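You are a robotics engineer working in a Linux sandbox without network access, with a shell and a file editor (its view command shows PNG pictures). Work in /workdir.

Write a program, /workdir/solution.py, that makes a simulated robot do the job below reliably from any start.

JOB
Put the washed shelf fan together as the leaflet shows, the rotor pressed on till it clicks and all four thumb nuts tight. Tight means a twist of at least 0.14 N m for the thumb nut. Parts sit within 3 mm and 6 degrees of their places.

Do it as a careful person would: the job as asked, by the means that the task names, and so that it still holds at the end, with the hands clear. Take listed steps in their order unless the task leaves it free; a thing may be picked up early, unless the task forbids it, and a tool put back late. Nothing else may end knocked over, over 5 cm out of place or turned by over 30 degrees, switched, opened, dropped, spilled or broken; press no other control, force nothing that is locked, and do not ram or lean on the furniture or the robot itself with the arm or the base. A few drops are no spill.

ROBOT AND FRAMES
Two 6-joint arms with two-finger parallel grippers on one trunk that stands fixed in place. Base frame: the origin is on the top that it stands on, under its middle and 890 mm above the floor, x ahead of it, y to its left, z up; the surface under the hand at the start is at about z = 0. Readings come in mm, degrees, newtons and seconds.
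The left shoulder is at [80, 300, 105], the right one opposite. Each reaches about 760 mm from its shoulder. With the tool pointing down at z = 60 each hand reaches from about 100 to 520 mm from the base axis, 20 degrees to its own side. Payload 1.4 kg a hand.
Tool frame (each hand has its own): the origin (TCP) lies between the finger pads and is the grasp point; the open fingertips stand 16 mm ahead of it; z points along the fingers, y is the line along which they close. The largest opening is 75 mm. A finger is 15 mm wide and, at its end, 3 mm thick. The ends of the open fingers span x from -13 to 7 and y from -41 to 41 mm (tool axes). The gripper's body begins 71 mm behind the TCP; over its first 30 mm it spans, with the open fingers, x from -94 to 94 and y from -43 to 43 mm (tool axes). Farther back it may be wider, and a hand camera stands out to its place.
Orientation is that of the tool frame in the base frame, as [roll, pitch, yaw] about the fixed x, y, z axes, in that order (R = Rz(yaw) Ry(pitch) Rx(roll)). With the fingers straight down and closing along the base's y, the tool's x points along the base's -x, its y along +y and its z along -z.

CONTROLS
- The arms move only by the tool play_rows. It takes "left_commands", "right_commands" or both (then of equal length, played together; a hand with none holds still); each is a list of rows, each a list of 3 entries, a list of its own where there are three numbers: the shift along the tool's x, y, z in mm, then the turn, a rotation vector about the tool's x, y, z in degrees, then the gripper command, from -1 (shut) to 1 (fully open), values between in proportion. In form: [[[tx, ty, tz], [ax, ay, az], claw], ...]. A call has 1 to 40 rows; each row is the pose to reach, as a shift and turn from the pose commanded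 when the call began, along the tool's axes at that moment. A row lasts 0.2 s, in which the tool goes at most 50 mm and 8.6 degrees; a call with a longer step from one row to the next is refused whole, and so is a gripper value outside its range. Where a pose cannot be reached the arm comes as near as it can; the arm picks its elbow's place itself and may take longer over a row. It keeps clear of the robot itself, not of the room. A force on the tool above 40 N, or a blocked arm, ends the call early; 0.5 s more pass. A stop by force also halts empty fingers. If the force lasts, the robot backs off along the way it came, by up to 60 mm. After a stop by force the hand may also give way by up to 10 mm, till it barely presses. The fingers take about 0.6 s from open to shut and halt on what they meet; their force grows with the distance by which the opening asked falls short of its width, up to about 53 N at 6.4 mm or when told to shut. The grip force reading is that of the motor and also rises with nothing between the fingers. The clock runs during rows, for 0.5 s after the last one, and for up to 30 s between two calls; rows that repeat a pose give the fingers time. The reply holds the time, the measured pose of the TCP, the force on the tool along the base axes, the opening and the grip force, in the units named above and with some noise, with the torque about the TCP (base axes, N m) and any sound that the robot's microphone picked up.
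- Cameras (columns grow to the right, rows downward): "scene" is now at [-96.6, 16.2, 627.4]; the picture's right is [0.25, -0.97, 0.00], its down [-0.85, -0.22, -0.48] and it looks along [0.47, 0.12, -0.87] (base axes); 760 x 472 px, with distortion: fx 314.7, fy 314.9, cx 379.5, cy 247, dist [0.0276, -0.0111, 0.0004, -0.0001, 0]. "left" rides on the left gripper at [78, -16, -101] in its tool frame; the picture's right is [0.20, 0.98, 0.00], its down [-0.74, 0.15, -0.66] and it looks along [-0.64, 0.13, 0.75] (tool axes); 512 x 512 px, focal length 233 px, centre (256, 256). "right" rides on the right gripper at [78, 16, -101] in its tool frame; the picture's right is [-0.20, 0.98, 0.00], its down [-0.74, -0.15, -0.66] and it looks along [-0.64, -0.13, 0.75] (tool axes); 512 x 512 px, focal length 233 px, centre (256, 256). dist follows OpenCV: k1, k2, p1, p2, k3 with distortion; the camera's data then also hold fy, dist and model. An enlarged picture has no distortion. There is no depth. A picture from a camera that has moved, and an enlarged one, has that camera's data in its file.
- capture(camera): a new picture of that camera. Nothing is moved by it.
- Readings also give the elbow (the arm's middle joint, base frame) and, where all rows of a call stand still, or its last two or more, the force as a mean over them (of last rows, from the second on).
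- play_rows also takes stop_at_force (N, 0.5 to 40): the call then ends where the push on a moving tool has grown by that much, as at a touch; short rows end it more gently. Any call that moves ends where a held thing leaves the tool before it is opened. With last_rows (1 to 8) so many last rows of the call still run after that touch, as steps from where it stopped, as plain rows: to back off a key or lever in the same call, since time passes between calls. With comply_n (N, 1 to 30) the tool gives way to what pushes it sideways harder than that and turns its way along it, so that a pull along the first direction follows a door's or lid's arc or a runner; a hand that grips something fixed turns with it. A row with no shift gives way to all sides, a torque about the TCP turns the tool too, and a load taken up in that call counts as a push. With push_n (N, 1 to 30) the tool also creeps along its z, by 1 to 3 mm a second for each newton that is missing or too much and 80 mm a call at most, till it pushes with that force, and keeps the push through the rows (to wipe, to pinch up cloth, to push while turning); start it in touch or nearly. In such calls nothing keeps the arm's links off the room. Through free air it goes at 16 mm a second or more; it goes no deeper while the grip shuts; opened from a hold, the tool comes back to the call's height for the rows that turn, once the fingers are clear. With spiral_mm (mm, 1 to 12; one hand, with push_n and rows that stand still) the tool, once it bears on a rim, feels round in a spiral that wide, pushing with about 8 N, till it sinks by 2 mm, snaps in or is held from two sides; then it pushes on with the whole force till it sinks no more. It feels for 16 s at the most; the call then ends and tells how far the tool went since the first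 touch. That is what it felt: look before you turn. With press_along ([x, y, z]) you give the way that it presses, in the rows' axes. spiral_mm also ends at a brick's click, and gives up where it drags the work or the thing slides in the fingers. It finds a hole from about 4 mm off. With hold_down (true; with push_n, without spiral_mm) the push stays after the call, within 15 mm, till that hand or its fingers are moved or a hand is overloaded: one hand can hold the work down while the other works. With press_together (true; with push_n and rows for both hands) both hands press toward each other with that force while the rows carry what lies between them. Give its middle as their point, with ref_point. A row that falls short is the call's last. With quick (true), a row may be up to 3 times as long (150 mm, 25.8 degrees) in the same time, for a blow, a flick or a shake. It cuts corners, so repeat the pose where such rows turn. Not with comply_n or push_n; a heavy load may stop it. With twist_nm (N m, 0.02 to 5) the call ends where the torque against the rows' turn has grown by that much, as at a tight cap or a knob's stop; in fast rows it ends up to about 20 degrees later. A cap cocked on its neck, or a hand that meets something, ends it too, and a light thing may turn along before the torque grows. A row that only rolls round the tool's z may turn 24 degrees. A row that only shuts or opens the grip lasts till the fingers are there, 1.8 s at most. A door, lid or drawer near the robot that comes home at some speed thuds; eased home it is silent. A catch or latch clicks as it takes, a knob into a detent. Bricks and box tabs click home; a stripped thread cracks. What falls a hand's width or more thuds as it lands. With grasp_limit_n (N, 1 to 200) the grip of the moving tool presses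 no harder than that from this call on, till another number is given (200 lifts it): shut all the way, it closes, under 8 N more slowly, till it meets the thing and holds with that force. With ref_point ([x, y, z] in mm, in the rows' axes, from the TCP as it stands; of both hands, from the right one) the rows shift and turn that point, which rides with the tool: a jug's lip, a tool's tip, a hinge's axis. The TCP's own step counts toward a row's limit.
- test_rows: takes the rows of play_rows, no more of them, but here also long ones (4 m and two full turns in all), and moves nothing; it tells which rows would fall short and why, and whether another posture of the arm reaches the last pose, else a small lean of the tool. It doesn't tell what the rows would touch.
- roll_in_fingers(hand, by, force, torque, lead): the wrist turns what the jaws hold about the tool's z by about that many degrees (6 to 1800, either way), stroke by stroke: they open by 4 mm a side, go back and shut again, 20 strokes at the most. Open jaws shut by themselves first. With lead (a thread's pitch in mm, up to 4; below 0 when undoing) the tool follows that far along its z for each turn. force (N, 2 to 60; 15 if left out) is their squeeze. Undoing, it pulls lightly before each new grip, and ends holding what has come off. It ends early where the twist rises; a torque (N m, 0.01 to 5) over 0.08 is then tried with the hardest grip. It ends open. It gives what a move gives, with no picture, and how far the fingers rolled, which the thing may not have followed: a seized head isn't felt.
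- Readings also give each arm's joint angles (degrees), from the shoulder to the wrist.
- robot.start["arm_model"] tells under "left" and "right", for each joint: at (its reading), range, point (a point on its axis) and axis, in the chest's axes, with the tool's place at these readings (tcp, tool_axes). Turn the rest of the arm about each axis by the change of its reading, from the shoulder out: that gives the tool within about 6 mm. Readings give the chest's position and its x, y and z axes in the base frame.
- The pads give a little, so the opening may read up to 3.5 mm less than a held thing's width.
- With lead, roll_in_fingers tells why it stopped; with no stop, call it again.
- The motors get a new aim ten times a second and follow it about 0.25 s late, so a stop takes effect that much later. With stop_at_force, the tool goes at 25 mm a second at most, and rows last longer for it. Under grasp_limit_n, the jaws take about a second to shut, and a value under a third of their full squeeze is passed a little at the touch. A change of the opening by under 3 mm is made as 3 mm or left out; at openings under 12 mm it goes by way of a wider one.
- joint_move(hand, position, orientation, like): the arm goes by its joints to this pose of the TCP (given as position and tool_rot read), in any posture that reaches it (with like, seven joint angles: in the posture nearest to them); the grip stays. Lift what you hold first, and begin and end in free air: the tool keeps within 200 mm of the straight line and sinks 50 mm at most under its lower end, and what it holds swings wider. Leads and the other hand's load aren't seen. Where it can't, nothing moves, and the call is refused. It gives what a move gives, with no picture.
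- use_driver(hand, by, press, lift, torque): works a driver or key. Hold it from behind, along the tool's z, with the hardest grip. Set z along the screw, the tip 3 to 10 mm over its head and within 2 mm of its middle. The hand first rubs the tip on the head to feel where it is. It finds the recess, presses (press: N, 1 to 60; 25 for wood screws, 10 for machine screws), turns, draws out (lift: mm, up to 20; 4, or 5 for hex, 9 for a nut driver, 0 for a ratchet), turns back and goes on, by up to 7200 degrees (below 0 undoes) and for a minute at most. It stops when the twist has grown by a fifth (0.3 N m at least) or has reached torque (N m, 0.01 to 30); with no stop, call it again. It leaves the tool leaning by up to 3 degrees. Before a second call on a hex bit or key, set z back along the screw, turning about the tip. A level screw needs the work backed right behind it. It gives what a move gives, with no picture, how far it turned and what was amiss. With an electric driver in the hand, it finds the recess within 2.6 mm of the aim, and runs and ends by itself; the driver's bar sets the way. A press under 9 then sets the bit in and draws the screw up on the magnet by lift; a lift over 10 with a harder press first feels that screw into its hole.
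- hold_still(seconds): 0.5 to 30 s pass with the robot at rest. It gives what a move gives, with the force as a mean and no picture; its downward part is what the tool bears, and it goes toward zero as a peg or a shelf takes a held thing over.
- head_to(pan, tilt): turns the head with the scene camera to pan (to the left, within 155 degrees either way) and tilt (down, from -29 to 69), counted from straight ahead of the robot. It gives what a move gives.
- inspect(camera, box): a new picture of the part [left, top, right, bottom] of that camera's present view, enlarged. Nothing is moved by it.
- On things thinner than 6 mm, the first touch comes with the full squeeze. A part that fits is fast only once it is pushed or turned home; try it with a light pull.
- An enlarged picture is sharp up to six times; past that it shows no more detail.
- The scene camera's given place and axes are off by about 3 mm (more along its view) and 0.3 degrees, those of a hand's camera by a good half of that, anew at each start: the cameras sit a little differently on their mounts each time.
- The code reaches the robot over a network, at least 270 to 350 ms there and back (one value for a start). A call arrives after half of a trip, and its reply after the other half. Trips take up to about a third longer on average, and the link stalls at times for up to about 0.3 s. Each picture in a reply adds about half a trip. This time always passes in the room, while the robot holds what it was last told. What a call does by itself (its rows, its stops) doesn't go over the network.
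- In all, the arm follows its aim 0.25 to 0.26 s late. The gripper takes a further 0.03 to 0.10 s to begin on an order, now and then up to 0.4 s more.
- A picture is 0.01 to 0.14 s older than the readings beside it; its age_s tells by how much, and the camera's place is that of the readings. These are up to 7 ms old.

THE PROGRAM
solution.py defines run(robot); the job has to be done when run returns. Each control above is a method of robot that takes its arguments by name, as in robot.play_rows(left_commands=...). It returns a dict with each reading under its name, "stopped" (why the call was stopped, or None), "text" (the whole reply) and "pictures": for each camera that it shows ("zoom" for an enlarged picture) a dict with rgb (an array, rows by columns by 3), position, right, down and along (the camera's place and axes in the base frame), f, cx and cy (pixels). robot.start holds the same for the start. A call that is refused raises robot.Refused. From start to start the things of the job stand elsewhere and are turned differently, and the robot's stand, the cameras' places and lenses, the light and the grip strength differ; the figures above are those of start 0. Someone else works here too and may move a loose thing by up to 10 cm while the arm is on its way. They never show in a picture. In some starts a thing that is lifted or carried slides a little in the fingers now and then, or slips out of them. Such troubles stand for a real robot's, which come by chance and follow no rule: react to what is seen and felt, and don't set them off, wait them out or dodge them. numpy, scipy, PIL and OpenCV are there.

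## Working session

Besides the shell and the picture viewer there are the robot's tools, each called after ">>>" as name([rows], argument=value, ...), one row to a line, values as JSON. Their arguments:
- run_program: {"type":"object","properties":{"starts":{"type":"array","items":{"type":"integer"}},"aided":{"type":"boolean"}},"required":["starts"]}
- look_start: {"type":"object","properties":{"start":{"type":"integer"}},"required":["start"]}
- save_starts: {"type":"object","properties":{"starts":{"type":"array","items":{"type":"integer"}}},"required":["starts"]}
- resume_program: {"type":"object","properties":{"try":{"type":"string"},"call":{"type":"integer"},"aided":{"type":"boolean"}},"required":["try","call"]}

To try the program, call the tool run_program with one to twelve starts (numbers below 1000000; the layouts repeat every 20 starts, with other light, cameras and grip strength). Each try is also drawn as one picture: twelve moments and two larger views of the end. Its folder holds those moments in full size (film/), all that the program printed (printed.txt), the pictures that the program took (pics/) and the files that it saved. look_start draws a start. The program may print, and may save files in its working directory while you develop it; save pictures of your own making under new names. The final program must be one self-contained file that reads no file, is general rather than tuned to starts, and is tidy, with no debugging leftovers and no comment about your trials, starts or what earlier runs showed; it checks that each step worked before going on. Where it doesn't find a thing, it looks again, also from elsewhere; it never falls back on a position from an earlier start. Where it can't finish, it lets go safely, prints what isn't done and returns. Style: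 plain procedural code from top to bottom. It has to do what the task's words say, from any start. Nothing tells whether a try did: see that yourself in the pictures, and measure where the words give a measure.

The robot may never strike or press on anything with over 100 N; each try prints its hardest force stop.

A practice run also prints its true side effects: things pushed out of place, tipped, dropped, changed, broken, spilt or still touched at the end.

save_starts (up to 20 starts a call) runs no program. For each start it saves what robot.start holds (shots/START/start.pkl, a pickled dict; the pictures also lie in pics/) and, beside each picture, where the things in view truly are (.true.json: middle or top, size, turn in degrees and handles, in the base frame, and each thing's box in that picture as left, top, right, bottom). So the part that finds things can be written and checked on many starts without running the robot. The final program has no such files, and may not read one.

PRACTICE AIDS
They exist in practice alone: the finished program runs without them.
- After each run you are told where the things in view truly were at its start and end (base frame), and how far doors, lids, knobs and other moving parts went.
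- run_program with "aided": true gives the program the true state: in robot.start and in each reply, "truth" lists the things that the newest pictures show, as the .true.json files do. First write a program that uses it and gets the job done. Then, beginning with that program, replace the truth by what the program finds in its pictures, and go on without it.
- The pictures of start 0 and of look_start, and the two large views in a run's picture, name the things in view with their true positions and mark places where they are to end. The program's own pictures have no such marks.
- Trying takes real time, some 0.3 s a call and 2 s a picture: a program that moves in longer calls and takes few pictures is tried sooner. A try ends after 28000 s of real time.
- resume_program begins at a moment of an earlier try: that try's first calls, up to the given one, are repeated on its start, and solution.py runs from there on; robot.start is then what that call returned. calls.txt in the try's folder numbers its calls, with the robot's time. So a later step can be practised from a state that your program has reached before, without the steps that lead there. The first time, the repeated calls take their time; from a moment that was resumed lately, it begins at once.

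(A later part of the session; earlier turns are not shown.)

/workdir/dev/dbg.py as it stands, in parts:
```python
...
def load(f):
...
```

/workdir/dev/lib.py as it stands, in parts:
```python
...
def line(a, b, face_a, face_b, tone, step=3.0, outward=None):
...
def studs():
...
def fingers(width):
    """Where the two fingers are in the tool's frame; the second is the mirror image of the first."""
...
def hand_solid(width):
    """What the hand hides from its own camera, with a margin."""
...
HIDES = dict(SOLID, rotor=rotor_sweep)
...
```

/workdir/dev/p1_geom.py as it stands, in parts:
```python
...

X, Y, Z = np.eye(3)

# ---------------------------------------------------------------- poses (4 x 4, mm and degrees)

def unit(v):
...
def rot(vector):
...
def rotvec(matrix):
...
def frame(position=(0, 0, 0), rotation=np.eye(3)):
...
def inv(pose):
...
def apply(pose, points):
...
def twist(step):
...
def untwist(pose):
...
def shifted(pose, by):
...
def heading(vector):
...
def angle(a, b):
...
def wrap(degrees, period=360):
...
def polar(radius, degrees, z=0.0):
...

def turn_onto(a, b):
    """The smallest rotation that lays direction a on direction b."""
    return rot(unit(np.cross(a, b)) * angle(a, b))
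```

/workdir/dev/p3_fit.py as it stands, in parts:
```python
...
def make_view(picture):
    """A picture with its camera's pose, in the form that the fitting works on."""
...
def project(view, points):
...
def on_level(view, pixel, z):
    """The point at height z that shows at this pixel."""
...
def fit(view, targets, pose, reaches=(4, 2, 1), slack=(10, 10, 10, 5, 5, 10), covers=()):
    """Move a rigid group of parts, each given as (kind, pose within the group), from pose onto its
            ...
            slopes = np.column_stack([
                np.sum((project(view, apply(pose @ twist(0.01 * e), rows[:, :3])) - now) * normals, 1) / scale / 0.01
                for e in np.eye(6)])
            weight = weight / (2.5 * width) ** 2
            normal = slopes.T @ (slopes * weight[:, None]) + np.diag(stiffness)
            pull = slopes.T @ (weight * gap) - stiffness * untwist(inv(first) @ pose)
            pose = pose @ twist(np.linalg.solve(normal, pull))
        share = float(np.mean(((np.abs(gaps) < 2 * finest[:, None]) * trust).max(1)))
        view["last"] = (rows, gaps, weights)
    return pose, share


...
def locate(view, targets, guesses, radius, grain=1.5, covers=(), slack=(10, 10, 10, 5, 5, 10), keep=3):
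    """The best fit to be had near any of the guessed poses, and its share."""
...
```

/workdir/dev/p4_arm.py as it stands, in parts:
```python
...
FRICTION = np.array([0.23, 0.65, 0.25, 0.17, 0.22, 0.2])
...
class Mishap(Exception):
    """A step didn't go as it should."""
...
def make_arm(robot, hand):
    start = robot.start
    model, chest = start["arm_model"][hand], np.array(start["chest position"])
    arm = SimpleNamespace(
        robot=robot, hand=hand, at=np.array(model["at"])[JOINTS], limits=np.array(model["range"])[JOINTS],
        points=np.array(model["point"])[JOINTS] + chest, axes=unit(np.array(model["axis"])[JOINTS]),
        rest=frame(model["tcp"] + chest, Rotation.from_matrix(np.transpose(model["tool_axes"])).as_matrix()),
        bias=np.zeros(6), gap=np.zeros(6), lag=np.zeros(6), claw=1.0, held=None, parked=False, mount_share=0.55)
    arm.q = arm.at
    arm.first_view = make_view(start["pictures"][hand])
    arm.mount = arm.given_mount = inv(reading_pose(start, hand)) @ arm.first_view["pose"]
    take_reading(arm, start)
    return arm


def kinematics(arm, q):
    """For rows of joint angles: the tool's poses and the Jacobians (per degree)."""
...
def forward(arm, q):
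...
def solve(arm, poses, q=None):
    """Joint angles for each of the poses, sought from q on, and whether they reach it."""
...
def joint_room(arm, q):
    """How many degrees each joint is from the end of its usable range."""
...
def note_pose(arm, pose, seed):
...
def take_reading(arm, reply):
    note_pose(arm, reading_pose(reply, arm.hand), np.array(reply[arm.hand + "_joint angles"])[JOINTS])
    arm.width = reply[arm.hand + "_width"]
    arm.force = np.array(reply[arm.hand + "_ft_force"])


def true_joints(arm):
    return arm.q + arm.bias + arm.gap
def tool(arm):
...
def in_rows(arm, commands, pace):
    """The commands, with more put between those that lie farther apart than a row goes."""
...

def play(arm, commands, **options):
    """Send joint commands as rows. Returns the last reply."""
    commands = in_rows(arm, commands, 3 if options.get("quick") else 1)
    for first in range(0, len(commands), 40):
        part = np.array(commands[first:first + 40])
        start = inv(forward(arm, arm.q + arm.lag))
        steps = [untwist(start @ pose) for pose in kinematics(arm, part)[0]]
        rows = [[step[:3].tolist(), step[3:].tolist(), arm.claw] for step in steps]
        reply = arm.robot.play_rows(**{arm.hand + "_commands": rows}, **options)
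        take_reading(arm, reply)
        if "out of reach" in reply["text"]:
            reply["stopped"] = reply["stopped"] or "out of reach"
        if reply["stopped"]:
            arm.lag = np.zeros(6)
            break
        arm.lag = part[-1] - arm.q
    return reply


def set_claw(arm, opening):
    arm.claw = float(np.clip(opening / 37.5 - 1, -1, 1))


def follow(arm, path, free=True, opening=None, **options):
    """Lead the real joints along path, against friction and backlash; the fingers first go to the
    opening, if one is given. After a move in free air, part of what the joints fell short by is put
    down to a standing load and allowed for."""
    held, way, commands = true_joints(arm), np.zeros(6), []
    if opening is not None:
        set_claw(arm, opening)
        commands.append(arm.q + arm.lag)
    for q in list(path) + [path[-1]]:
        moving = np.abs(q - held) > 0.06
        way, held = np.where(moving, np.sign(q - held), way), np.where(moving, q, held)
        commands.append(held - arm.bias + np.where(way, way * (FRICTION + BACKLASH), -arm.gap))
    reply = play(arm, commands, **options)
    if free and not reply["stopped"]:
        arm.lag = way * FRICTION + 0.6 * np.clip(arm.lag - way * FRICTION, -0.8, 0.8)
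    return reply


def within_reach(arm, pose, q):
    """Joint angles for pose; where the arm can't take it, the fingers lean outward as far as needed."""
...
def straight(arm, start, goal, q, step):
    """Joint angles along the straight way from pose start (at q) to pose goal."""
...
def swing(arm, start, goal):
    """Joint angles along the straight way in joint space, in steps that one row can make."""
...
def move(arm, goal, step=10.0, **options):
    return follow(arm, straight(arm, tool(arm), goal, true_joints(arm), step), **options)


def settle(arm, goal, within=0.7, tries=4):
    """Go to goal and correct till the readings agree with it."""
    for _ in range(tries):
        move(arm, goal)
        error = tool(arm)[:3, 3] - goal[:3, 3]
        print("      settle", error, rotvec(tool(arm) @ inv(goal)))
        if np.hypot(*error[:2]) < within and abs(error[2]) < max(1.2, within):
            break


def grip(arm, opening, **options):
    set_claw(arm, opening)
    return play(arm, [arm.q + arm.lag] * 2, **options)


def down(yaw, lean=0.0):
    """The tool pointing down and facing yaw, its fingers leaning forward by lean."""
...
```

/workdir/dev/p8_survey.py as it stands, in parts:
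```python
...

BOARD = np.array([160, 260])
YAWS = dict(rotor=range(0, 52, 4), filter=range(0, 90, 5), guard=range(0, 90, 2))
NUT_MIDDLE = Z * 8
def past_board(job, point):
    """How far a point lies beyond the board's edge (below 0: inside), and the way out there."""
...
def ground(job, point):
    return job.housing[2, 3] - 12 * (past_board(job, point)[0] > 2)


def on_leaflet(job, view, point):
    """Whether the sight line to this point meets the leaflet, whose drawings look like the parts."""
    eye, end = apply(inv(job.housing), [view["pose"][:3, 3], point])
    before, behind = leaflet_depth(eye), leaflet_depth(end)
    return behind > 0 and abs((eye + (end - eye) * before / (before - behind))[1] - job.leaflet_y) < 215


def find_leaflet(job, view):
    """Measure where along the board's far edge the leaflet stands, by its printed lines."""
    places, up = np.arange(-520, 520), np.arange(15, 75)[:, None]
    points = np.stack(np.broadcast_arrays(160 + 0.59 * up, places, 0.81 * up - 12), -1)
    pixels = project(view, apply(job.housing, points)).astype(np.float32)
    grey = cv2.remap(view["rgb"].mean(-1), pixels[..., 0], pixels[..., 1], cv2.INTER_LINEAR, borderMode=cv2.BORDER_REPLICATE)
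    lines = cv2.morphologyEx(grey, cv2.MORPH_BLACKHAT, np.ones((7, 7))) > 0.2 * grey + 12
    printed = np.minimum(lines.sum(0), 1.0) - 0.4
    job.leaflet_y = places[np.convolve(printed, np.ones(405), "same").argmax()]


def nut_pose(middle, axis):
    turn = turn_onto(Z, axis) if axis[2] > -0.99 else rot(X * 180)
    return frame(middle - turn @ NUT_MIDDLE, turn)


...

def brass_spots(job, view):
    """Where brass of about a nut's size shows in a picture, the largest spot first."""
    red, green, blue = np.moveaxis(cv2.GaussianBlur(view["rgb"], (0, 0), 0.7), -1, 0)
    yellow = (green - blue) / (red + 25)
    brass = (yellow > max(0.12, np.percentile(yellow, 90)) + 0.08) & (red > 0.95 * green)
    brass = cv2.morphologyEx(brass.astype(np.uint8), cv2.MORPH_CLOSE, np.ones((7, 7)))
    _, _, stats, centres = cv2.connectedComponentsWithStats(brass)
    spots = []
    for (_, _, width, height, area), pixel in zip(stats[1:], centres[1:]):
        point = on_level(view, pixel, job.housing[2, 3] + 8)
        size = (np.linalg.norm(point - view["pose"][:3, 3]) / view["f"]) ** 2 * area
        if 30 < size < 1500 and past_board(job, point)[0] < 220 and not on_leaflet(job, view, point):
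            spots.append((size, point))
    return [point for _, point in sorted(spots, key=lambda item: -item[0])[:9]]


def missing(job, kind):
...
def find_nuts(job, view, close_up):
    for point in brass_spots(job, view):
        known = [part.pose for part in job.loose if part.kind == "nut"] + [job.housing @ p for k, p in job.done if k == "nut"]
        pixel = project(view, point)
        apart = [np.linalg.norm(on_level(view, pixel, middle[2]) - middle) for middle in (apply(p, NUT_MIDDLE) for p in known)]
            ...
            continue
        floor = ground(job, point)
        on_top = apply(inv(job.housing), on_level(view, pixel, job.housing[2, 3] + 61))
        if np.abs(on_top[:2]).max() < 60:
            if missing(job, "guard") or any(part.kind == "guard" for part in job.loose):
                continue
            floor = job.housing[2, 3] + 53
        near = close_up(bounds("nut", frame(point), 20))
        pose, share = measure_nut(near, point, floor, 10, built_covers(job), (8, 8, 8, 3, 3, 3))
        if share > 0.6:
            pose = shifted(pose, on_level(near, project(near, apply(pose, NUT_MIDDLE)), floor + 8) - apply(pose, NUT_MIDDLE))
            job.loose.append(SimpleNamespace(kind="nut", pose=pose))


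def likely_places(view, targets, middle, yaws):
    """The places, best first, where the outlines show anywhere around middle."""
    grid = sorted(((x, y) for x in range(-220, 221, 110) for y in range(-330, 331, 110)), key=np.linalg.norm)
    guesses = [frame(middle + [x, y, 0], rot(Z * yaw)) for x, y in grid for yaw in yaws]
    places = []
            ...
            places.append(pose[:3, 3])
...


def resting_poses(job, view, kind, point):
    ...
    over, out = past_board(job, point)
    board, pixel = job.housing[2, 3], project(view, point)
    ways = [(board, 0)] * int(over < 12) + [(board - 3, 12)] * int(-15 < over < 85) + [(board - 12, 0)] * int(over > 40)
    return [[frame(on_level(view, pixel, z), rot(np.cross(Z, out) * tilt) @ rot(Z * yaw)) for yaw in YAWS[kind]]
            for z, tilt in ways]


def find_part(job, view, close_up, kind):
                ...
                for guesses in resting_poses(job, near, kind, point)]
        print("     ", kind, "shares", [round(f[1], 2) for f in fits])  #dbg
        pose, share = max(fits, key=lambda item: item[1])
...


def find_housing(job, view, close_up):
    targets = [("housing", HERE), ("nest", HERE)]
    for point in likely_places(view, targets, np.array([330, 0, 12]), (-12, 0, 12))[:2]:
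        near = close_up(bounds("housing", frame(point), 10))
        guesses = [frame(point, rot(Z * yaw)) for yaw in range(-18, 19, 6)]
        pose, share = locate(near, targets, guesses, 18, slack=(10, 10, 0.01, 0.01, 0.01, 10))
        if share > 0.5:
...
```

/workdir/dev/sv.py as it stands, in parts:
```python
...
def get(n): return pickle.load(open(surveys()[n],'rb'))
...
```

```bash
cd /workdir/dev; mkdir -p old; cp p[0-9]*_*.py old/
python - <<'E'
import re
s=open('p4_arm.py').read()
s=s.replace('''        bias=np.zeros(6), gap=np.zeros(6), lag=np.zeros(6), claw=1.0, held=None, parked=False, mount_share=0.55)''',
'''        bias=np.zeros(6), gap=np.zeros(6), lag=np.zeros(6), claw=1.0, held=None, heard="",
        parked=False, anchored=False, mount_share=0.55)''')
s=s.replace('''    arm.force = np.array(reply[arm.hand + "_ft_force"])
''','''    arm.force = np.array(reply[arm.hand + "_ft_force"])
    arm.torque = np.array(reply[arm.hand + "_wrist_torque"])
    arm.heard += " ".join(line for line in reply.get("text", "").splitlines() if line.startswith("heard"))
''')
a=s.index('def play(arm'); b=s.index('def set_claw')
s=s[:a]+'''def play(arm, commands, **options):
    """Send joint commands as rows. Returns whether a twist that was watched for ended them."""
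    commands = in_rows(arm, commands, 3 if options.get("quick") else 1)
    for first in range(0, len(commands), 40):
        part = np.array(commands[first:first + 40])
        start = inv(forward(arm, arm.q + arm.lag))
        steps = [untwist(start @ pose) for pose in kinematics(arm, part)[0]]
        rows = [[step[:3].tolist(), step[3:].tolist(), arm.claw] for step in steps]
        reply = arm.robot.play_rows(**{arm.hand + "_commands": rows}, **options)
        take_reading(arm, reply)
        if reply["stopped"] or "out of reach" in reply["text"]:
            arm.lag = np.zeros(6)
            if "twist_nm" in options and "torque" in str(reply["stopped"]):
                return True
            raise Mishap(reply["stopped"] or "a place is out of reach")
        arm.lag = part[-1] - arm.q
    return False


'''+s[b:]
s=s.replace('''    reply = play(arm, commands, **options)
    if free and not reply["stopped"]:
        arm.lag = way * FRICTION + 0.6 * np.clip(arm.lag - way * FRICTION, -0.8, 0.8)
    return reply
''','''    stopped = play(arm, commands, **options)
    if free:
        arm.lag = way * FRICTION + 0.6 * np.clip(arm.lag - way * FRICTION, -0.8, 0.8)
    return stopped
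''')
s=s.replace('''        print("      settle", error, rotvec(tool(arm) @ inv(goal)))
''','''        dbg("      settle", error, rotvec(tool(arm) @ inv(goal)))  #dbg
''')
s=s.replace('''    return follow(arm, straight(arm, tool(arm), goal, true_joints(arm), step), **options)
''','''    follow(arm, straight(arm, tool(arm), goal, true_joints(arm), step), **options)
''')
s=s.replace('''def grip(arm, opening, **options):
    set_claw(arm, opening)
    return play(arm, [arm.q + arm.lag] * 2, **options)
''','''def sink(arm, pose, depth, step):
    """Go down by one more step, to depth below pose. Returns how far the hand stays above that."""
    goal = shifted(pose, -Z * depth)
    follow(arm, straight(arm, shifted(goal, Z * step), goal, true_joints(arm), 3), free=False)
    return tool(arm)[2, 3] - goal[2, 3]


def ease_off(arm):
    follow(arm, [true_joints(arm)], free=False)


def touch_down(arm, pose, depths):
    """Go down in steps till something bears the hand or its load."""
    for depth in depths:
        short = sink(arm, pose, depth, 4)
        dbg("      touch", depth, round(short, 1), arm.force)  #dbg
        if short > 3:
            break
    ease_off(arm)


def grip(arm, opening):
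    set_claw(arm, opening)
    play(arm, [arm.q + arm.lag] * 2, grasp_limit_n=200)
''')
open('p4_arm.py','w').write(s)

s=open('p1_geom.py').read()
s=s.replace('''X, Y, Z = np.eye(3)
''','''X, Y, Z = np.eye(3)
dbg = lambda *a: None  #dbg
''')
s=s[:s.index('def turn_onto')].rstrip()+'\n\n\n'
open('p1_geom.py','w').write(s)
s=open('p3_fit.py').read()
s=s.replace('''        view["last"] = (rows, gaps, weights)
''','''        view["last"] = (rows, gaps, weights)  #dbg
''')
open('p3_fit.py','w').write(s)
E
cat > p5_look.py <<'E'
# ---------------------------------------------------------------- looking with a hand's camera

HERE = np.eye(4)
RADIUS = dict(housing=100, rotor=56, filter=86, guard=83, nut=13)
HEIGHT = dict(housing=64, rotor=30, filter=11, guard=17, nut=15)
GRAIN = dict(housing=1.5, rotor=1.5, filter=1.5, guard=1.2, nut=0.6)


def bounds(kind, pose, extra=0.0):
    return apply(pose, [polar(RADIUS[kind] + extra, a, z) for a in range(0, 360, 45) for z in (0, HEIGHT[kind])])


def zoom_box(view, points, least):
    """The box of the full picture that holds these points and has the picture's own shape."""
    pixels = np.clip(project(view, points), 0, view["size"])
    share = min(1.0, max(least, ((pixels.max(0) - pixels.min(0)) / view["size"]).max()))
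    half = share * view["size"] / 2
    middle = np.clip((pixels.max(0) + pixels.min(0)) / 2, half, view["size"] - half)
    return np.round(np.r_[middle - half, middle + half]).astype(int).tolist()


def look(arm, points):
    """An enlarged picture of the hand's camera that shows these points."""
    lens = dict(arm.first_view, pose=tool(arm) @ arm.mount)
    view = make_view(arm.robot.inspect(camera=arm.hand, box=zoom_box(lens, points, 0.22))["pictures"]["zoom"])
    note_pose(arm, view["pose"] @ inv(arm.given_mount), arm.q)
    view["pose"] = tool(arm) @ arm.mount
    return view


def own_covers(arm):
    return [(hand_solid(arm.width), tool(arm))]


def fan_covers(job):
    """What the housing and the parts on it hide."""
    return [(housing_solid, job.housing)] + [(HIDES[kind], job.housing @ place) for kind, place in job.done]


def find_mount(arm, view):
    """Correct the camera's place on the hand by where it sees the open fingers."""
    view["pose"] = tool(arm) @ arm.given_mount
    pose, share = locate(view, fingers(arm.width), [tool(arm)], 6, 0.6, slack=(2, 2, 2, 0.1, 0.1, 0.1))
    if share > arm.mount_share:
        arm.mount, arm.mount_share = inv(pose) @ view["pose"], share


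def anchor(job, arm, radius, added=()):
    """Correct the arm's joint offsets by where its camera sees the fan, with any parts just added.
    The housing has play in its nest, so the nest only helps to find it. Returns whether it was seen."""
    view = look(arm, bounds("housing", job.housing, radius / 2))
    parts = job.done + list(added)
    targets = [("housing", HERE)] + [(kind, place) for kind, place in parts if kind in ("filter", "guard")]
    covers = own_covers(arm) + [(HIDES[kind], job.housing @ place) for kind, place in parts if kind in ("rotor", "nut")]
    if arm.held:
        covers.append((HIDES[arm.held.kind], tool(arm) @ arm.held.in_hand))
    pose, share = locate(view, targets + [("nest", HERE)], [job.housing], radius, covers=covers, slack=(10, 10, 10, 3, 3, 3))
    if share < 0.45:
        return False
    pose = fit(view, targets, pose, (1.5, 1, 0.7), (1.5, 1.5, 1, 0.4, 0.4, 1), covers)[0]
    q = true_joints(arm)
    arm.bias = arm.bias + solve(arm, job.housing @ inv(pose) @ tool(arm), q)[0][0] - q
    dbg("   anchor", arm.hand, untwist(inv(job.housing) @ pose), "bias", arm.bias)  #dbg
    return True


def turned(pose, yaws):
    return [pose @ frame(rotation=rot(Z * yaw)) for yaw in yaws]


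def see_held(arm):
    """Measure how the held part sits in the fingers, where it may have slid. Returns whether it was seen."""
    part = arm.held
    pose = tool(arm) @ part.in_hand
    view = look(arm, bounds(part.kind, pose, 6))
    slid = [tool(arm) @ frame(PINCH, rot(Y * pitch)) @ frame(-PINCH) @ part.in_hand for pitch in (-18, -9, 9, 18)]
    for guesses, radius in (([pose], 3), (turned(pose, range(-4, 5, 2)) + slid, 12)):
        found, share = locate(view, [(part.kind, HERE)], guesses, radius, GRAIN[part.kind], own_covers(arm), (3,) * 6)
        if share > 0.55:
            part.in_hand = inv(tool(arm)) @ found
            return True
    return False


E
cat > p6_plan.py <<'E'
# ---------------------------------------------------------------- choosing grasps and ways

BOARD = np.array([160, 260])
BOARD_TOP = 12.0
PINCH = np.array([0, 0, 11.0])
TIP_FLOOR = dict(rotor=21.5, filter=4.5, guard=6.0, nut=3.5)
GRIP_WIDTH = dict(rotor=40.5, filter=3.2, guard=29.5, nut=19.2)
OPENING = dict(rotor=60, filter=22, guard=48, nut=33)
SYMMETRY = dict(rotor=15, filter=90, guard=90, nut=15)
SEAT = dict(rotor=5.0, filter=38.0, guard=49.0, nut=51.0)
GATES = dict(rotor=(34, 22), filter=(64,), guard=(64,), nut=(64,))


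def hand_points(opening):
    """Points on the hand's surface (tool frame), each with the room that it needs around it."""
    rows = []
    for back in (0, 5, 11, 18, 28, 40, 53, 66):
        thickness, far = max(2.6 + 0.18 * back, 0.41 * back - 4), -6 - 0.83 * back - 0.7 * max(0, back - 28)
        for x in np.linspace(far, 6, 2 + back // 14):
            rows += [[x, side * (opening / 2 + y), 16 - back, 1 + back / 12] for side in (-1, 1) for y in (0, thickness)]
    half = max(43, opening / 2 + 28)
    rows += [[x, y, z, 8] for x in (-94, -44, 6) for y in (-half, 0, half) for z in (-60, -101)]
    rows += [[78, y, -101, 26] for y in (-16, 16)] + [[-44, 0, z, 45] for z in (-130, -170)]
    return np.array(rows)


def box_distance(points, half, top):
    outside = np.concatenate([np.abs(points[..., :2]) - half, points[..., 2:] - top], -1)
    return np.linalg.norm(np.maximum(outside, 0), axis=-1) + np.minimum(outside.max(-1), 0)


def post_distance(points, radius, top):
    outside = np.stack([np.hypot(points[..., 0], points[..., 1]) - radius, points[..., 2] - top], -1)
    return np.linalg.norm(np.maximum(outside, 0), axis=-1) + np.minimum(outside.max(-1), 0)


def part_distance(kind, points):
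    """How far points (in the part's frame) are from the part."""
    if kind == "housing":
        wall = np.maximum(box_distance(points, 60, 38), 56 - np.hypot(points[..., 0], points[..., 1]))
        return np.min([wall, box_distance(points, 69, 12)] + [post_distance(points - stud, 3, 64) for stud in studs()], 0)
    if kind == "guard":
        return np.minimum(box_distance(points, 61, 3.5), post_distance(points, 16, 17))
    if kind == "nut":
        return np.linalg.norm(points - Z * 8, axis=-1) - 13
    return box_distance(points, 61, 11) if kind == "filter" else post_distance(points, 55, 30)


def leaflet_depth(points):
    """How far points (housing's frame) are behind the leaflet, which leans back from the board's far edge."""
    return (points[..., 0] - BOARD[0]) * 0.81 - (points[..., 2] + BOARD_TOP) * 0.59


def all_parts(job, but=None):
    return ([("housing", job.housing)] + [(kind, job.housing @ place) for kind, place in job.done]
            + [(part.kind, part.pose) for part in job.loose if part is not but])


def room_around(job, points, but=None):
    """How far each point is from the table, the board, the leaflet, the robot's feet and the parts."""
    local = apply(inv(job.housing), points)
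    room = [points[..., 2], box_distance(local, BOARD, 0), post_distance(points, 60, 700),
            np.maximum(-leaflet_depth(local), np.abs(local[..., 1] - job.leaflet_y) - 215)]
    room += [post_distance(points - arm.points[0] * [1, 1, 0], 65, 150) for arm in job.arms]
    room += [part_distance(kind, apply(inv(pose), points)) for kind, pose in all_parts(job, but)]
    return np.min(room, 0)


def pose_costs(job, arm, poses, opening, rise, but=None):
    """How awkward each tool pose is, with the way straight up from it; inf where it won't do."""
    poses = np.array(poses)
    costs = np.full(poses.shape[:-2], np.inf)
    usable = poses[..., 2, 2] < -0.55
    if usable.any():
        poses = poses[usable]
        q, reached = solve(arm, poses)
        above, reached_above = solve(arm, frame(Z * rise) @ poses, q)
        spare = np.minimum(joint_room(arm, q), joint_room(arm, above))
        cost = np.sum(np.maximum(0, 1 - spare / [20, 20, 40, 14, 30, 25]) ** 2, 1) * 4 + (q[:, 5] / 120) ** 2
        good = reached & reached_above & (spare.min(1) > 1)
        hand = hand_points(opening)
        points = hand[:, :3] @ poses[good, :3, :3].transpose(0, 2, 1) + poses[good, None, :3, 3]
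        room, sideways = ((room_around(job, points + Z * up, but) - hand[:, 3]).min(1) for up in (0, 8))
        cost[good] += np.where(room > 0, 5 * np.maximum(0, 1 - sideways / 8) ** 2, np.inf)
        costs[usable] = np.where(good, cost, np.inf)
    return costs


def grasp_pose(kind, yaw, lean):
    """The tool's pose in the part's frame: from above, leaning by lean. A nut can be taken from all round."""
    turn = down(yaw, lean)
    height = TIP_FLOOR[kind] + 5 * abs(np.cos(np.radians(lean))) + 6 * abs(np.sin(np.radians(lean)))
    pinch = polar(-17 if kind == "filter" else 0, yaw, height if abs(lean) < 130 else 15.5 - height)
    return frame(pinch - turn @ PINCH, turn)


def grasp_table(kind, yaws, leans):
    return np.array([[grasp_pose(kind, yaw, lean) for lean in leans] for yaw in yaws])


def fitting_costs(job, arm, kind, spot, grasps):
    seat = job.housing @ frame(spot + Z * SEAT[kind])
    return pose_costs(job, arm, seat @ grasps, OPENING[kind], GATES[kind][0] + 6 - SEAT[kind])


def plan_direct(job, arm, part, spot):
    """The best grasp by which this arm takes the part straight to its seat."""
    kind = part.kind
    yaws = np.arange(0, 360, 90 if kind == "filter" else 15)
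    leans = np.arange(-6, 25 if kind == "nut" else 37, 6)
    grasps = grasp_table(kind, yaws, leans)
    taking = pose_costs(job, arm, part.pose @ grasps, OPENING[kind], 15, part)
    fitting = fitting_costs(job, arm, kind, spot, grasps)
    alike = (yaws[:, None] - yaws) % SYMMETRY[kind] == 0
    costs = np.where(alike[..., None], taking[:, None] + fitting + (leans / 18) ** 2, np.inf)
    take_at, fit_at, lean = np.unravel_index(costs.argmin(), costs.shape)
    seat = job.housing @ frame(spot + Z * SEAT[kind], rot(Z * (yaws[fit_at] - yaws[take_at])))
    return SimpleNamespace(cost=costs.min(), arm=arm, part=part, grasp=grasps[take_at, lean], seat=seat, stand=None)


def free_places(job, kind):
    """Places on the board where a part of this kind can be put down."""
    grid = np.array([[x, y, 0] for x in (-130, -95, -30, 35, 95) for y in range(-195, 196, 65)])
    grid = grid[(np.abs(grid[:, :2]) < BOARD - 0.7 * RADIUS[kind]).all(1) & (np.abs(grid).max(1) > 90 + RADIUS[kind])]
    return [place for place in apply(job.housing, grid)
            if all(np.linalg.norm(place - part.pose[:3, 3]) > RADIUS[kind] + RADIUS[part.kind] + 20 for part in job.loose)]


def plan_relays(job, kind, spot):
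    """Ways to put a part down where it is easier to fit from. A nut that is taken at one lean and put
    down at another rolls over by a quarter turn: from its head to its side, from there to its collar."""
    yaws, leans = np.arange(0, 360, 30), np.arange(-30, 49, 6)
    pitches = np.arange(-180, 180, 6) if kind == "nut" else np.arange(0, 37, 6)
    grasps = grasp_table(kind, range(0, 360, 90 if kind == "filter" else 15), pitches)
    upright = grasp_table(kind, yaws, leans)
    stands = np.array([frame(place) @ upright for place in free_places(job, kind)])
    if not len(stands):
        return []
    tables = [pose_costs(job, arm, stands, OPENING[kind], 15) for arm in job.arms]
    leaning = np.where((leans >= -6) & (leans <= 24), (leans / 18) ** 2, np.inf)
    onward = np.min([(table + fitting_costs(job, arm, kind, spot, upright).min(0) + leaning).min((1, 2))
                     for arm, table in zip(job.arms, tables)], 0)[:, None, None]
    plans = []
    for arm, table in zip(job.arms, tables):
        back, ahead = table[..., :1], table[..., -2:-1]
        for part in (part for part in job.loose if part.kind == kind):
            taking = pose_costs(job, arm, part.pose @ grasps, OPENING[kind], 15, part)
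            taking += 60 * (part.pose @ grasps)[..., 2, 1] ** 2
            for k, pitch in enumerate(pitches):
                tilt = wrap(leans - pitch)
                quarter, askew = np.round(tilt / 90), np.abs(wrap(tilt, 90))
                after = np.select([quarter == 0, quarter == -1, quarter == 1], [onward, 20 + back, 20 + ahead], 40 + back)
                costs = table + after + np.where(askew <= (18 if kind == "nut" else 0), (askew / 10) ** 2, np.inf)
                plans.append(SimpleNamespace(
                    cost=4 + taking[:, k].min() + costs.min(), arm=arm, part=part, grasp=grasps[taking[:, k].argmin(), k],
                    seat=None, stand=stands[np.unravel_index(costs.argmin(), costs.shape)]))
    return plans


def plan_move(job, kind, spot):
    """The next thing to do with a part of this kind: straight to its seat, or to a better place first."""
    plans = [plan_direct(job, arm, part, spot) for arm in job.arms for part in job.loose if part.kind == kind]
    if min(plan.cost for plan in plans) > 7:
        plans += plan_relays(job, kind, spot)
    best = min(plans, key=lambda plan: plan.cost)
    if np.isinf(best.cost):
        raise Mishap(f"the {kind} lies where no hand can take it")
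    return best


def plan_work(job, kind, spot):
    """The arm, and its poses, for work on a part that sits on the fan: a turning stroke in steps of
    5 degrees for a nut, else the one pose with the fingertips on the part's middle."""
    plans = []
    for arm in job.arms:
        place = apply(job.housing, spot + Z * SEAT[kind])
        azimuth = heading(place - arm.points[0])
        for lean in range(0, 25, 6):
            if kind == "nut":
                ways = [[shifted(grasp_pose(kind, azimuth + yaw, lean), place + Z * (2.2 + yaw / 130))
                         for yaw in range(half, -half - 1, -5)] for half in (100, 60)]
            else:
                ways = [[frame(place + Z * HEIGHT[kind], down(azimuth, lean)) @ frame(-Z * 16)]]
            for k, poses in enumerate(ways):
                plans.append((pose_costs(job, arm, poses, OPENING["nut"], 10).mean() + (lean / 9) ** 2 + 8 * k, arm, poses))
    cost, arm, poses = min(plans, key=lambda plan: plan[0])
    if np.isinf(cost):
        raise Mishap("the fan is out of reach")
    return arm, poses


def load_points(arm):
    points = hand_points(arm.width)[:, :3]
    return points if arm.held is None else np.vstack([points, bounds(arm.held.kind, arm.held.in_hand)])


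def raised(arm, pose, q):
    """The way straight up from pose till the hand and its load are above all that is on the board."""
    path, points = [], load_points(arm)
    for rise in range(15, 200, 15):
        if apply(forward(arm, q), points)[:, 2].min() > BOARD_TOP + 85:
            break
        q = within_reach(arm, shifted(pose, Z * rise), q)
        path.append(q)
    return path


def parking(swivel):
    return np.array([swivel, -15, 65, 75, 90, 0])


def rise_path(arm):
    return [true_joints(arm)] + raised(arm, tool(arm), true_joints(arm))


def travel(job, arm, goal):
    """Up, across and down to goal; the other arm is put out of the way first."""
    for other in job.arms:
        if other is not arm:
            park(other)
    q = within_reach(arm, goal, None)
    fall = ([q] + raised(arm, goal, q))[::-1]
    path = [true_joints(arm)] + swing(arm, true_joints(arm), parking(fall[0][0])) if arm.parked else rise_path(arm)
    arm.parked = False
    follow(arm, path + swing(arm, path[-1], fall[0]) + fall)


def park(arm):
    """Fold the arm up high, where it hides nothing and meets nothing."""
    if not arm.parked:
        path = rise_path(arm)
        path += swing(arm, path[-1], parking(path[-1][0]))
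        follow(arm, path + swing(arm, path[-1], parking(0)))
        arm.parked = True


E
git status 2>/dev/null | head -1; rm p7_hand.py; mv p8_survey.py p7_survey.py
python - <<'E'
s=open('/workdir/dev/p7_survey.py').read()
s=s.replace('BOARD = np.array([160, 260])\n','')
s=s.replace('''    return job.housing[2, 3] - 12 * (past_board(job, point)[0] > 2)''','''    return BOARD_TOP * (past_board(job, point)[0] < 2)''')
s=s.replace('''    before, behind = leaflet_depth(eye), leaflet_depth(end)
    return behind > 0 and abs((eye + (end - eye) * before / (before - behind))[1] - job.leaflet_y) < 215
''','''    before, behind = leaflet_depth(eye), leaflet_depth(end)
    crossing = eye + (end - eye) * min(1, before / (before - behind))
    return end[0] > BOARD[0] + 3 and abs(crossing[1] - job.leaflet_y) < 215
''')
s=s.replace("160 + 0.59 * up, places, 0.81 * up - 12","BOARD[0] + 0.59 * up, places, 0.81 * up - BOARD_TOP")
a=s.index('def nut_pose'); b=s.index('def brass_spots')
s=s[:a]+'''def nut_pose(middle, yaw, tilt):
    turn = rot(Z * yaw) @ rot(Y * tilt)
    return frame(middle - turn @ NUT_MIDDLE, turn)


def measure_nut(view, middle, radius, covers):
    """Fit a nut near this point in each way that it can lie: upright, upside down, on its side."""
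    ways = [[nut_pose(middle, 0, 0)], [nut_pose(middle, 0, 180)], [nut_pose(middle, yaw, 90) for yaw in range(0, 360, 20)]]
    fits = [locate(view, [("nut", HERE)], guesses, radius, GRAIN["nut"], covers, (8, 8, 8, 3, 3, 1)) for guesses in ways]
    dbg("     nut shares", [round(f[1], 2) for f in fits])  #dbg
    return max(fits, key=lambda item: item[1])


'''+s[b:]
a=s.index('        floor = ground(job, point)'); b=s.index('def likely_places')
s=s[:a]+'''        floor = ground(job, point)
        on_top = apply(inv(job.housing), on_level(view, pixel, BOARD_TOP + 61))
        if np.abs(on_top[:2]).max() < 60:
            if "guard" not in dict(job.done):
                continue
            floor = BOARD_TOP + 53
        point = on_level(view, pixel, floor + 8)
        near = close_up(bounds("nut", frame(point), 20))
        pose, share = measure_nut(near, point, 10, fan_covers(job))
        if share > 0.6:
            middle = apply(pose, NUT_MIDDLE)
            resting = on_level(near, project(near, middle), floor + 10 - 2.5 * abs(pose[2, 2]))
            job.loose.append(SimpleNamespace(kind="nut", pose=shifted(pose, resting - middle)))


'''+s[b:]
s=s.replace("point = on_level(view, pixel, job.housing[2, 3] + 8)","point = on_level(view, pixel, BOARD_TOP + 8)")
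s=s.replace('''    board, pixel = job.housing[2, 3], project(view, point)
    ways = [(board, 0)] * int(over < 12) + [(board - 3, 12)] * int(-15 < over < 85) + [(board - 12, 0)] * int(over > 40)
    return [[frame(on_level(view, pixel, z), rot(np.cross(Z, out) * tilt) @ rot(Z * yaw)) for yaw in YAWS[kind]]
            for z, tilt in ways]''','''    ways = [(BOARD_TOP, 0)] * int(over < 12) + [(BOARD_TOP - 3, 12)] * int(-15 < over < 85) + [(0, 0)] * int(over > 40)
    return [turned(frame(on_level(view, project(view, point), z), rot(np.cross(Z, out) * tilt)), YAWS[kind]) for z, tilt in ways]''')
s=s.replace("built_covers","fan_covers").replace('print("     ", kind','dbg("     ", kind')
s=s.replace("np.array([330, 0, 12])","np.array([330, 0, BOARD_TOP])")
s=s.replace('''        guesses = [frame(point, rot(Z * yaw)) for yaw in range(-18, 19, 6)]
        pose, share = locate(near, targets, guesses, 18,''','''        pose, share = locate(near, targets, turned(frame(point), range(-18, 19, 6)), 18,''')
s=s.rstrip()+'''


def outlooks(job):
    """Pictures of the work place, each with a function that enlarges a part of it: first from the
    head, turned several ways, then from the hands."""
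    for arm in job.arms:
        park(arm)
    for pan in (0, 25, -25):
        job.robot.head_to(pan=pan, tilt=58)
        lens = make_view(job.robot.capture(camera="scene")["pictures"]["scene"])

        def close_up(points):
            return make_view(job.robot.inspect(camera="scene", box=zoom_box(lens, points, 1 / 6))["pictures"]["zoom"])

        for middle in (0, -250, 250) if pan == 0 else (pan * 10,):
            yield close_up([[x, middle + side * y, 0] for x, y in ((90, 330), (560, 400)) for side in (-1, 1)]), close_up
    for arm in job.arms if job.housing is not None else ():
        side = np.sign(arm.points[0][1])
        for x, y in ((40, 40), (-130, 40), (0, 220), (-130, 220)):
            place = apply(job.housing, [x, side * y, 170])
            travel(job, arm, frame(place, down(heading(place - arm.points[0]))))
            yield look(arm, bounds("housing", frame(place * [1, 1, 0]), 400)), lambda points: look(arm, points)


def survey(job, kinds):
    """Look for the housing and for the parts of these kinds, as far as their places aren't known."""
    for view, close_up in outlooks(job):
        if job.housing is None:
            find_housing(job, view, close_up)
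            if job.housing is None:
                continue
            find_leaflet(job, view)
        for kind in kinds:
            if missing(job, kind):
                find_nuts(job, view, close_up) if kind == "nut" else find_part(job, view, close_up, kind)
        dbg("   survey", [(p.kind, p.pose[:3, 3].round(), round(angle(p.pose[:3, 2], Z))) for p in job.loose])  #dbg
        if not any(missing(job, kind) for kind in kinds):
            break
    if job.housing is None:
        raise Mishap("the fan's housing is not to be seen")


'''
open('/workdir/dev/p7_survey.py','w').write(s)
E
cat > p8_hand.py <<'E'
# ---------------------------------------------------------------- taking and fitting a part


def get_bearings(job, arm):
    """An arm's first sight of the fan, from high enough for its readings to be well off."""
    toward = unit((job.housing[:3, 3] - arm.points[0]) * [1, 1, 0])
    for back, height, lean in ((10, 125, 15), (50, 150, 5), (0, 110, 25)):
        if not arm.anchored:
            travel(job, arm, frame(job.housing[:3, 3] + Z * height - toward * back, down(heading(toward), lean)))
            arm.anchored = anchor(job, arm, 35)
    if not arm.anchored:
        raise Mishap(f"the {arm.hand} hand's camera doesn't find the fan")


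def forget(job, part):
    job.loose = [other for other in job.loose if other is not part]


def see_part(job, arm, part, radius):
    """Measure a lying part's pose with the hand's camera; from afar, also which way it lies."""
    kind, afar = part.kind, radius > 10
    view = look(arm, bounds(kind, part.pose, radius))
    covers = own_covers(arm) + fan_covers(job)
    if kind == "nut" and afar:
        pose, share = measure_nut(view, apply(part.pose, NUT_MIDDLE), radius, covers)
    else:
        slack = (6, 6, 4, 2, 2, 1) if kind == "nut" else (10, 10, 6, 4, 4, 5)
        guesses = turned(part.pose, range(-6, 7, 2) if afar else [0])
        pose, share = locate(view, [(kind, HERE)], guesses, radius, GRAIN[kind], covers, slack)
    if share < 0.52:
        forget(job, part)
        raise Mishap(f"the {kind} isn't where it was")
    part.pose = pose


def holds(arm, kind):
    return abs(arm.width - GRIP_WIDTH[kind]) < 2.2


def check_held(arm):
    kind = arm.held.kind
    if not (holds(arm, kind) and (see_held(arm) or see_held(arm))):
        raise Mishap(f"the {kind} isn't properly in the fingers")


def take(job, arm, part, grasp):
    """Pick the part up by this grasp. False if it turns out to lie so that the grasp has to be chosen anew."""
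    expected = part.pose
    set_claw(arm, OPENING[part.kind])
    travel(job, arm, shifted(part.pose @ grasp, Z * 40))
    see_part(job, arm, part, 20)
    change = untwist(inv(expected) @ part.pose)
    if np.linalg.norm(change[:3]) > 15 or np.linalg.norm(change[3:]) > 12:
        return False
    settle(arm, shifted(part.pose @ grasp, Z * 17), 1.5, 2)
    see_part(job, arm, part, 6)
    settle(arm, part.pose @ grasp, 1.0, 3)
    see_part(job, arm, part, 4)
    dbg("   grasp error", untwist(inv(part.pose @ grasp) @ tool(arm)))  #dbg
    grip(arm, 0)
    forget(job, part)
    part.in_hand = inv(tool(arm)) @ part.pose
    arm.held = part
    move(arm, shifted(tool(arm), Z * 25), 6)
    check_held(arm)
    dbg("   held", arm.width, untwist(part.in_hand @ grasp))  #dbg
    return True


def let_go(arm):
    grip(arm, OPENING[arm.held.kind])
    arm.held = None


def put_down(job, arm, stand):
    """Set the held part down with the tool in this pose, by touch."""
    part = arm.held
    travel(job, arm, shifted(stand, Z * 14))
    touch_down(arm, stand, range(-4, 21, 4))
    part.pose = tool(arm) @ part.in_hand
    if part.kind == "nut":
        tilt = 90 * round(angle(part.pose[:3, 2], Z) / 90)
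        part.pose = nut_pose(apply(part.pose, NUT_MIDDLE), heading(part.pose[:3, 2]) * (tilt == 90), tilt)
    let_go(arm)
    job.loose.append(part)


def above_gate(job, seat, gate, by):
    return shifted(seat, Z * (job.housing[2, 3] + gate + by - seat[2, 3]))


def sight_seat(job, arm, kind, seat, grasp):
    """Sight the fan with the empty hand, posed as it will be with the part that then hides it."""
    goal = above_gate(job, seat, GATES[kind][0], 12) @ grasp
    set_claw(arm, OPENING[kind])
    travel(job, arm, shifted(goal, Z * 10))
    anchor(job, arm, 15)
    move(arm, goal)
    if not anchor(job, arm, 6):
        raise Mishap("the hand's camera doesn't find the fan")


def held_height(job, arm):
    return (tool(arm) @ arm.held.in_hand)[2, 3] - job.housing[2, 3]


def feel_through(job, arm, seat, gate, radius):
    """Let the held part down past a narrow place; where it catches, rub it round in a small spiral."""
    def over(by):
        return above_gate(job, seat, gate, by) @ inv(arm.held.in_hand)

    settle(arm, over(2.5), 0.8, 5)
    move(arm, over(-7), 3, free=False)
    dbg("   gate", gate, untwist(inv(seat) @ tool(arm) @ arm.held.in_hand), round(held_height(job, arm), 1), arm.force)  #dbg
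    for turns in np.arange(1, 37).reshape(3, 12) / 12:
        if held_height(job, arm) < gate - 3.2:
            break
        spiral = [shifted(over(-7), polar(radius * turn / 3, 360 * turn)) for turn in turns]
        follow(arm, solve(arm, spiral, true_joints(arm))[0], free=False)
        dbg("   spiral", untwist(inv(seat) @ tool(arm) @ arm.held.in_hand), round(held_height(job, arm), 1), arm.force)  #dbg
    return held_height(job, arm) < gate - 3.2


def fit_held(job, arm, seat):
    """Bring the held part onto its seat and let go of it. A nut goes as far as its thread begins."""
    part = arm.held
    kind = part.kind
    travel(job, arm, above_gate(job, seat, GATES[kind][0], 18) @ inv(part.in_hand))
    for radius in (2.5, 4.5, 4.5):
        if kind == "nut":
            anchor(job, arm, 12)
            move(arm, above_gate(job, seat, GATES[kind][0], 12) @ inv(part.in_hand))
            anchor(job, arm, 4)
        check_held(arm)
        if np.isinf(pose_costs(job, arm, [shifted(seat, Z * 4) @ inv(part.in_hand)], OPENING[kind], 5)[0]):
            raise Mishap(f"the {kind} has slid too far in the fingers")
        if all(feel_through(job, arm, seat, gate, radius) for gate in GATES[kind]):
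            break
        ease_off(arm)
        move(arm, above_gate(job, seat, GATES[kind][0], 12) @ inv(part.in_hand), 5)
    else:
        raise Mishap(f"the {kind} won't go on")
    rest = shifted(seat, Z * (6.5 if kind == "nut" else 0))
    move(arm, shifted(rest, Z * 1.5) @ inv(part.in_hand), 4, free=False)
    touch_down(arm, rest @ inv(part.in_hand), (3, 7))
    dbg("   rests", untwist(inv(rest) @ tool(arm) @ part.in_hand))  #dbg
    if held_height(job, arm) > rest[2, 3] - job.housing[2, 3] + 4:
        raise Mishap(f"the {kind} doesn't go down to its seat")
    let_go(arm)


def set_part(job, kind, spot):
    """Bring a part of this kind to its seat, by way of other places where that is needed."""
    for _ in range(7):
        if missing(job, kind):
            survey(job, [kind])
        if not any(part.kind == kind for part in job.loose):
            raise Mishap(f"the {kind} is not to be seen")
        plan = plan_move(job, kind, spot)
        arm = plan.arm
        dbg("PLAN", kind, arm.hand, round(plan.cost, 1), plan.part.pose[:3, 3], "direct" if plan.stand is None else plan.stand[:3, 3])  #dbg
        get_bearings(job, arm)
        if plan.stand is None and kind != "nut":
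            sight_seat(job, arm, kind, plan.seat, plan.grasp)
        if not take(job, arm, plan.part, plan.grasp):
            continue
        if plan.stand is None:
            return fit_held(job, arm, plan.seat)
        put_down(job, arm, plan.stand)
    raise Mishap(f"the {kind} can't be brought into a good position")


def seen_height(job, arm, kind, spot):
    """How high a part sits on the fan, as the hand's camera sees it; None if it isn't there or sits askew."""
    place = frame(spot + Z * (SEAT[kind] + (3 if kind == "nut" else 0)))
    if not anchor(job, arm, 12, [(kind, place)]):
        return None
    view = look(arm, bounds(kind, job.housing @ place, 8))
    guesses = turned(job.housing @ place, YAWS[kind] if kind == "rotor" else [0])
    pose, share = locate(view, [(kind, HERE)], guesses, 6, GRAIN[kind], own_covers(arm) + fan_covers(job), (4, 4, 4, 3, 3, 3))
    inside = NUT_MIDDLE if kind == "nut" else Z * 5
    eye, middle = apply(inv(job.housing), [view["pose"][:3, 3], apply(pose, inside)]) - spot
    ray = middle - eye
    nearest = eye - ray * (eye[:2] @ ray[:2]) / (ray[:2] @ ray[:2])
    dbg("   seen", kind, round(share, 2), nearest - inside, middle - inside, round(angle(pose[:3, 2], Z), 1))  #dbg
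    if share < 0.5 or np.hypot(*nearest[:2]) > 3 or angle(pose[:3, 2], Z) > 6:
        return None
    return (nearest if kind == "nut" else middle)[2] - inside[2]


def is_seated(job, kind, spot):
    """Go above the part's seat, ready to work on it, and see whether it is there."""
    arm, poses = plan_work(job, kind, spot)
    get_bearings(job, arm)
    set_claw(arm, OPENING["nut"])
    travel(job, arm, shifted(poses[0], Z * (45 if kind == "rotor" else 32)))
    height = seen_height(job, arm, kind, spot)
    return height is not None and -3.5 < height - SEAT[kind] < (11 if kind == "nut" else 3.5)


def press_rotor(job, spot):
    """Press on the hub with the fingertips, harder and harder till it clicks."""
    arm, (pose,) = plan_work(job, "rotor", spot)
    set_claw(arm, 18)
    settle(arm, shifted(pose, Z * 7), 1.5, 3)
    arm.heard = ""
    for depth in range(0, 100, 7):
        sink(arm, pose, depth, 7)
        dbg("   press", depth, untwist(inv(pose) @ tool(arm)), arm.force, arm.heard)  #dbg
        if "snap" in arm.heard or "click" in arm.heard or arm.force[2] > 33:
            break
    move(arm, shifted(pose, Z * 15))
    if "snap" not in arm.heard and "click" not in arm.heard:
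        raise Mishap("the rotor hasn't clicked")


def tighten_nut(job, spot):
    """Spin the nut down stroke by stroke till it meets the guard, then give it a firm twist."""
    arm, poses = plan_work(job, "nut", spot)
    path = solve(arm, poses)[0]
    settle(arm, poses[0], 1.5, 2)
    firm = False
    for _ in range(30):
        if firm:
            stopped = follow(arm, path[:19], False, 0, grasp_limit_n=200, twist_nm=0.22)
        else:
            stopped = follow(arm, path[::4], False, 0, grasp_limit_n=28, twist_nm=0.1, quick=True)
        reached = np.abs(path[:, 5] - true_joints(arm)[5]).argmin()
        dbg("   stroke", firm, stopped, reached * 5, apply(inv(job.housing) @ tool(arm), PINCH) - spot, arm.force, arm.torque, arm.width, arm.lag[5].round(2))  #dbg
        if not holds(arm, "nut"):
            raise Mishap("the nut isn't between the fingers")
        if firm and (stopped or arm.torque[2] > 0.21):
            break
        firm = stopped or arm.torque[2] > 0.15
        follow(arm, list(path[reached::-4]) + [path[0]], opening=OPENING["nut"], quick=True)
    else:
        raise Mishap("the nut doesn't get tight")
    grip(arm, OPENING["nut"])
    move(arm, shifted(tool(arm), Z * 30))
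    height = seen_height(job, arm, "nut", spot)
    if height is None or height > SEAT["nut"] + 2.8:
        raise Mishap("the nut isn't down on the guard")


E
cat > p9_run.py <<'E'
# ---------------------------------------------------------------- the job


def free_hands(job):
    """Put back what a hand still holds, or open it where it has lost its part."""
    for arm in job.arms:
        if arm.held and arm.width > 1.5:
            ease_off(arm)
            put_down(job, arm, arm.held.pose @ inv(arm.held.in_hand))
        elif not arm.parked:
            arm.held = None
            ease_off(arm)
            grip(arm, OPENING["nut"])


def do_step(job, kind, spot, again):
    if again:
        free_hands(job)
    if job.housing is None:
        survey(job, ["filter", "rotor", "guard", "nut"])
    if not (again and is_seated(job, kind, spot)):
        set_part(job, kind, spot)
        if not is_seated(job, kind, spot):
            raise Mishap(f"the {kind} doesn't sit in its place")
    if kind == "rotor":
        press_rotor(job, spot)
    if kind == "nut":
        tighten_nut(job, spot)
    job.done.append((kind, frame(spot + Z * SEAT[kind])))


def run(robot):
    job = SimpleNamespace(robot=robot, arms=[make_arm(robot, hand) for hand in ("left", "right")],
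                          housing=None, leaflet_y=0, loose=[], done=[])
    for arm in job.arms:
        find_mount(arm, arm.first_view)
    steps = [(kind, np.zeros(3)) for kind in ("rotor", "filter", "guard")] + [("nut", studs()[k]) for k in (0, 3, 1, 2)]
    for kind, spot in steps:
        for attempt in range(6):
            try:
                do_step(job, kind, spot, attempt > 0)
                dbg("DONE", kind)  #dbg
                break
            except (Mishap, robot.Refused) as trouble:
                print(f"Trouble with the {kind}: {trouble}.")
                dbg("MISHAP", kind, trouble)  #dbg
        else:
            break
    for ending in (lambda: free_hands(job), lambda: park(job.arms[0]), lambda: park(job.arms[1])):
        try:
            ending()
        except (Mishap, robot.Refused) as trouble:
            print(f"Trouble in clearing the hands: {trouble}.")
    left = [kind for kind, _ in steps[len(job.done):]]
    print("Not done: " + ", ".join(left) + "." if left else "The fan is put together.")
E
sh mk.sh; python -c "import lib"; python t11.py 20 21 26 32 | cut -c1-150
```

```text
20
  housing [-0.9   4.92  0.   -0.   -0.    0.28]
  leaflet -59
   filter [-1.11  0.06  2.26] 0 0 
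   rotor [-3.13  0.17  4.36] 1 0 
   guard [-2.29  0.03  5.09] 2 1 
   nut [ 2.27  3.69 -1.  ] 0 0 
   nut [ 1.02  2.33 -1.  ] 0 0 
   nut [ 1.96  2.38 -1.  ] 1 0 
   nut [ 1.85  1.29 -1.  ] 1 0 
  missing [] 8.9
21
  housing [-2.15 -1.09 -0.    0.    0.   -0.21]
  leaflet -81
   filter [-0.4   0.87 -1.33] 0 0 
   rotor [ 2.04 -0.54 -0.97] 14 14 
   guard [ 0.26 -0.79 -0.55] 0 0 
   nut [ 0.54 -1.08 -1.  ] 0 0 
   nut [ 1.13  0.44 -1.  ] 1 0 
   nut [ 1.36 -1.48 -1.  ] 0 0 
   nut [ 1.26  0.38 -0.  ] 90 90 
  missing [] 8.9
26
      no zoom at [339.17 -25.15  44.  ]
  housing [-0.8   5.93  0.    0.   -0.   -0.01]
  leaflet -78
   filter [-1.38  0.17  1.23] 0 0 
   rotor [-1.7   0.12  3.55] 1 0 
   guard [-1.45  0.15  2.31] 0 0 
   nut [ 0.16  0.07 -1.  ] 0 0 
   nut [ 0.67  0.71 -1.  ] 1 0 
   nut [ 0.96  0.77 -1.  ] 0 0 
   nut [ 0.37  0.62 -0.02] 90 90 
  missing [] 10.5
32
  housing [ 0.69 -0.28  0.   -0.   -0.   -0.15]
  leaflet -71
   filter [-2.03  1.25  1.49] 0 0 
   rotor [-1.05  0.44  1.85] 0 0 
   guard [-0.91 -0.18  1.84] 0 0 
   nut [ 0.08  0.52 -1.  ] 0 0 
   nut [ 0.21  0.79 -1.  ] 0 0 
   nut [ 0.96  0.6  -1.  ] 1 0 
   nut [ 1.95  0.15 -0.  ] 179 180 
  missing [] 9.3
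```

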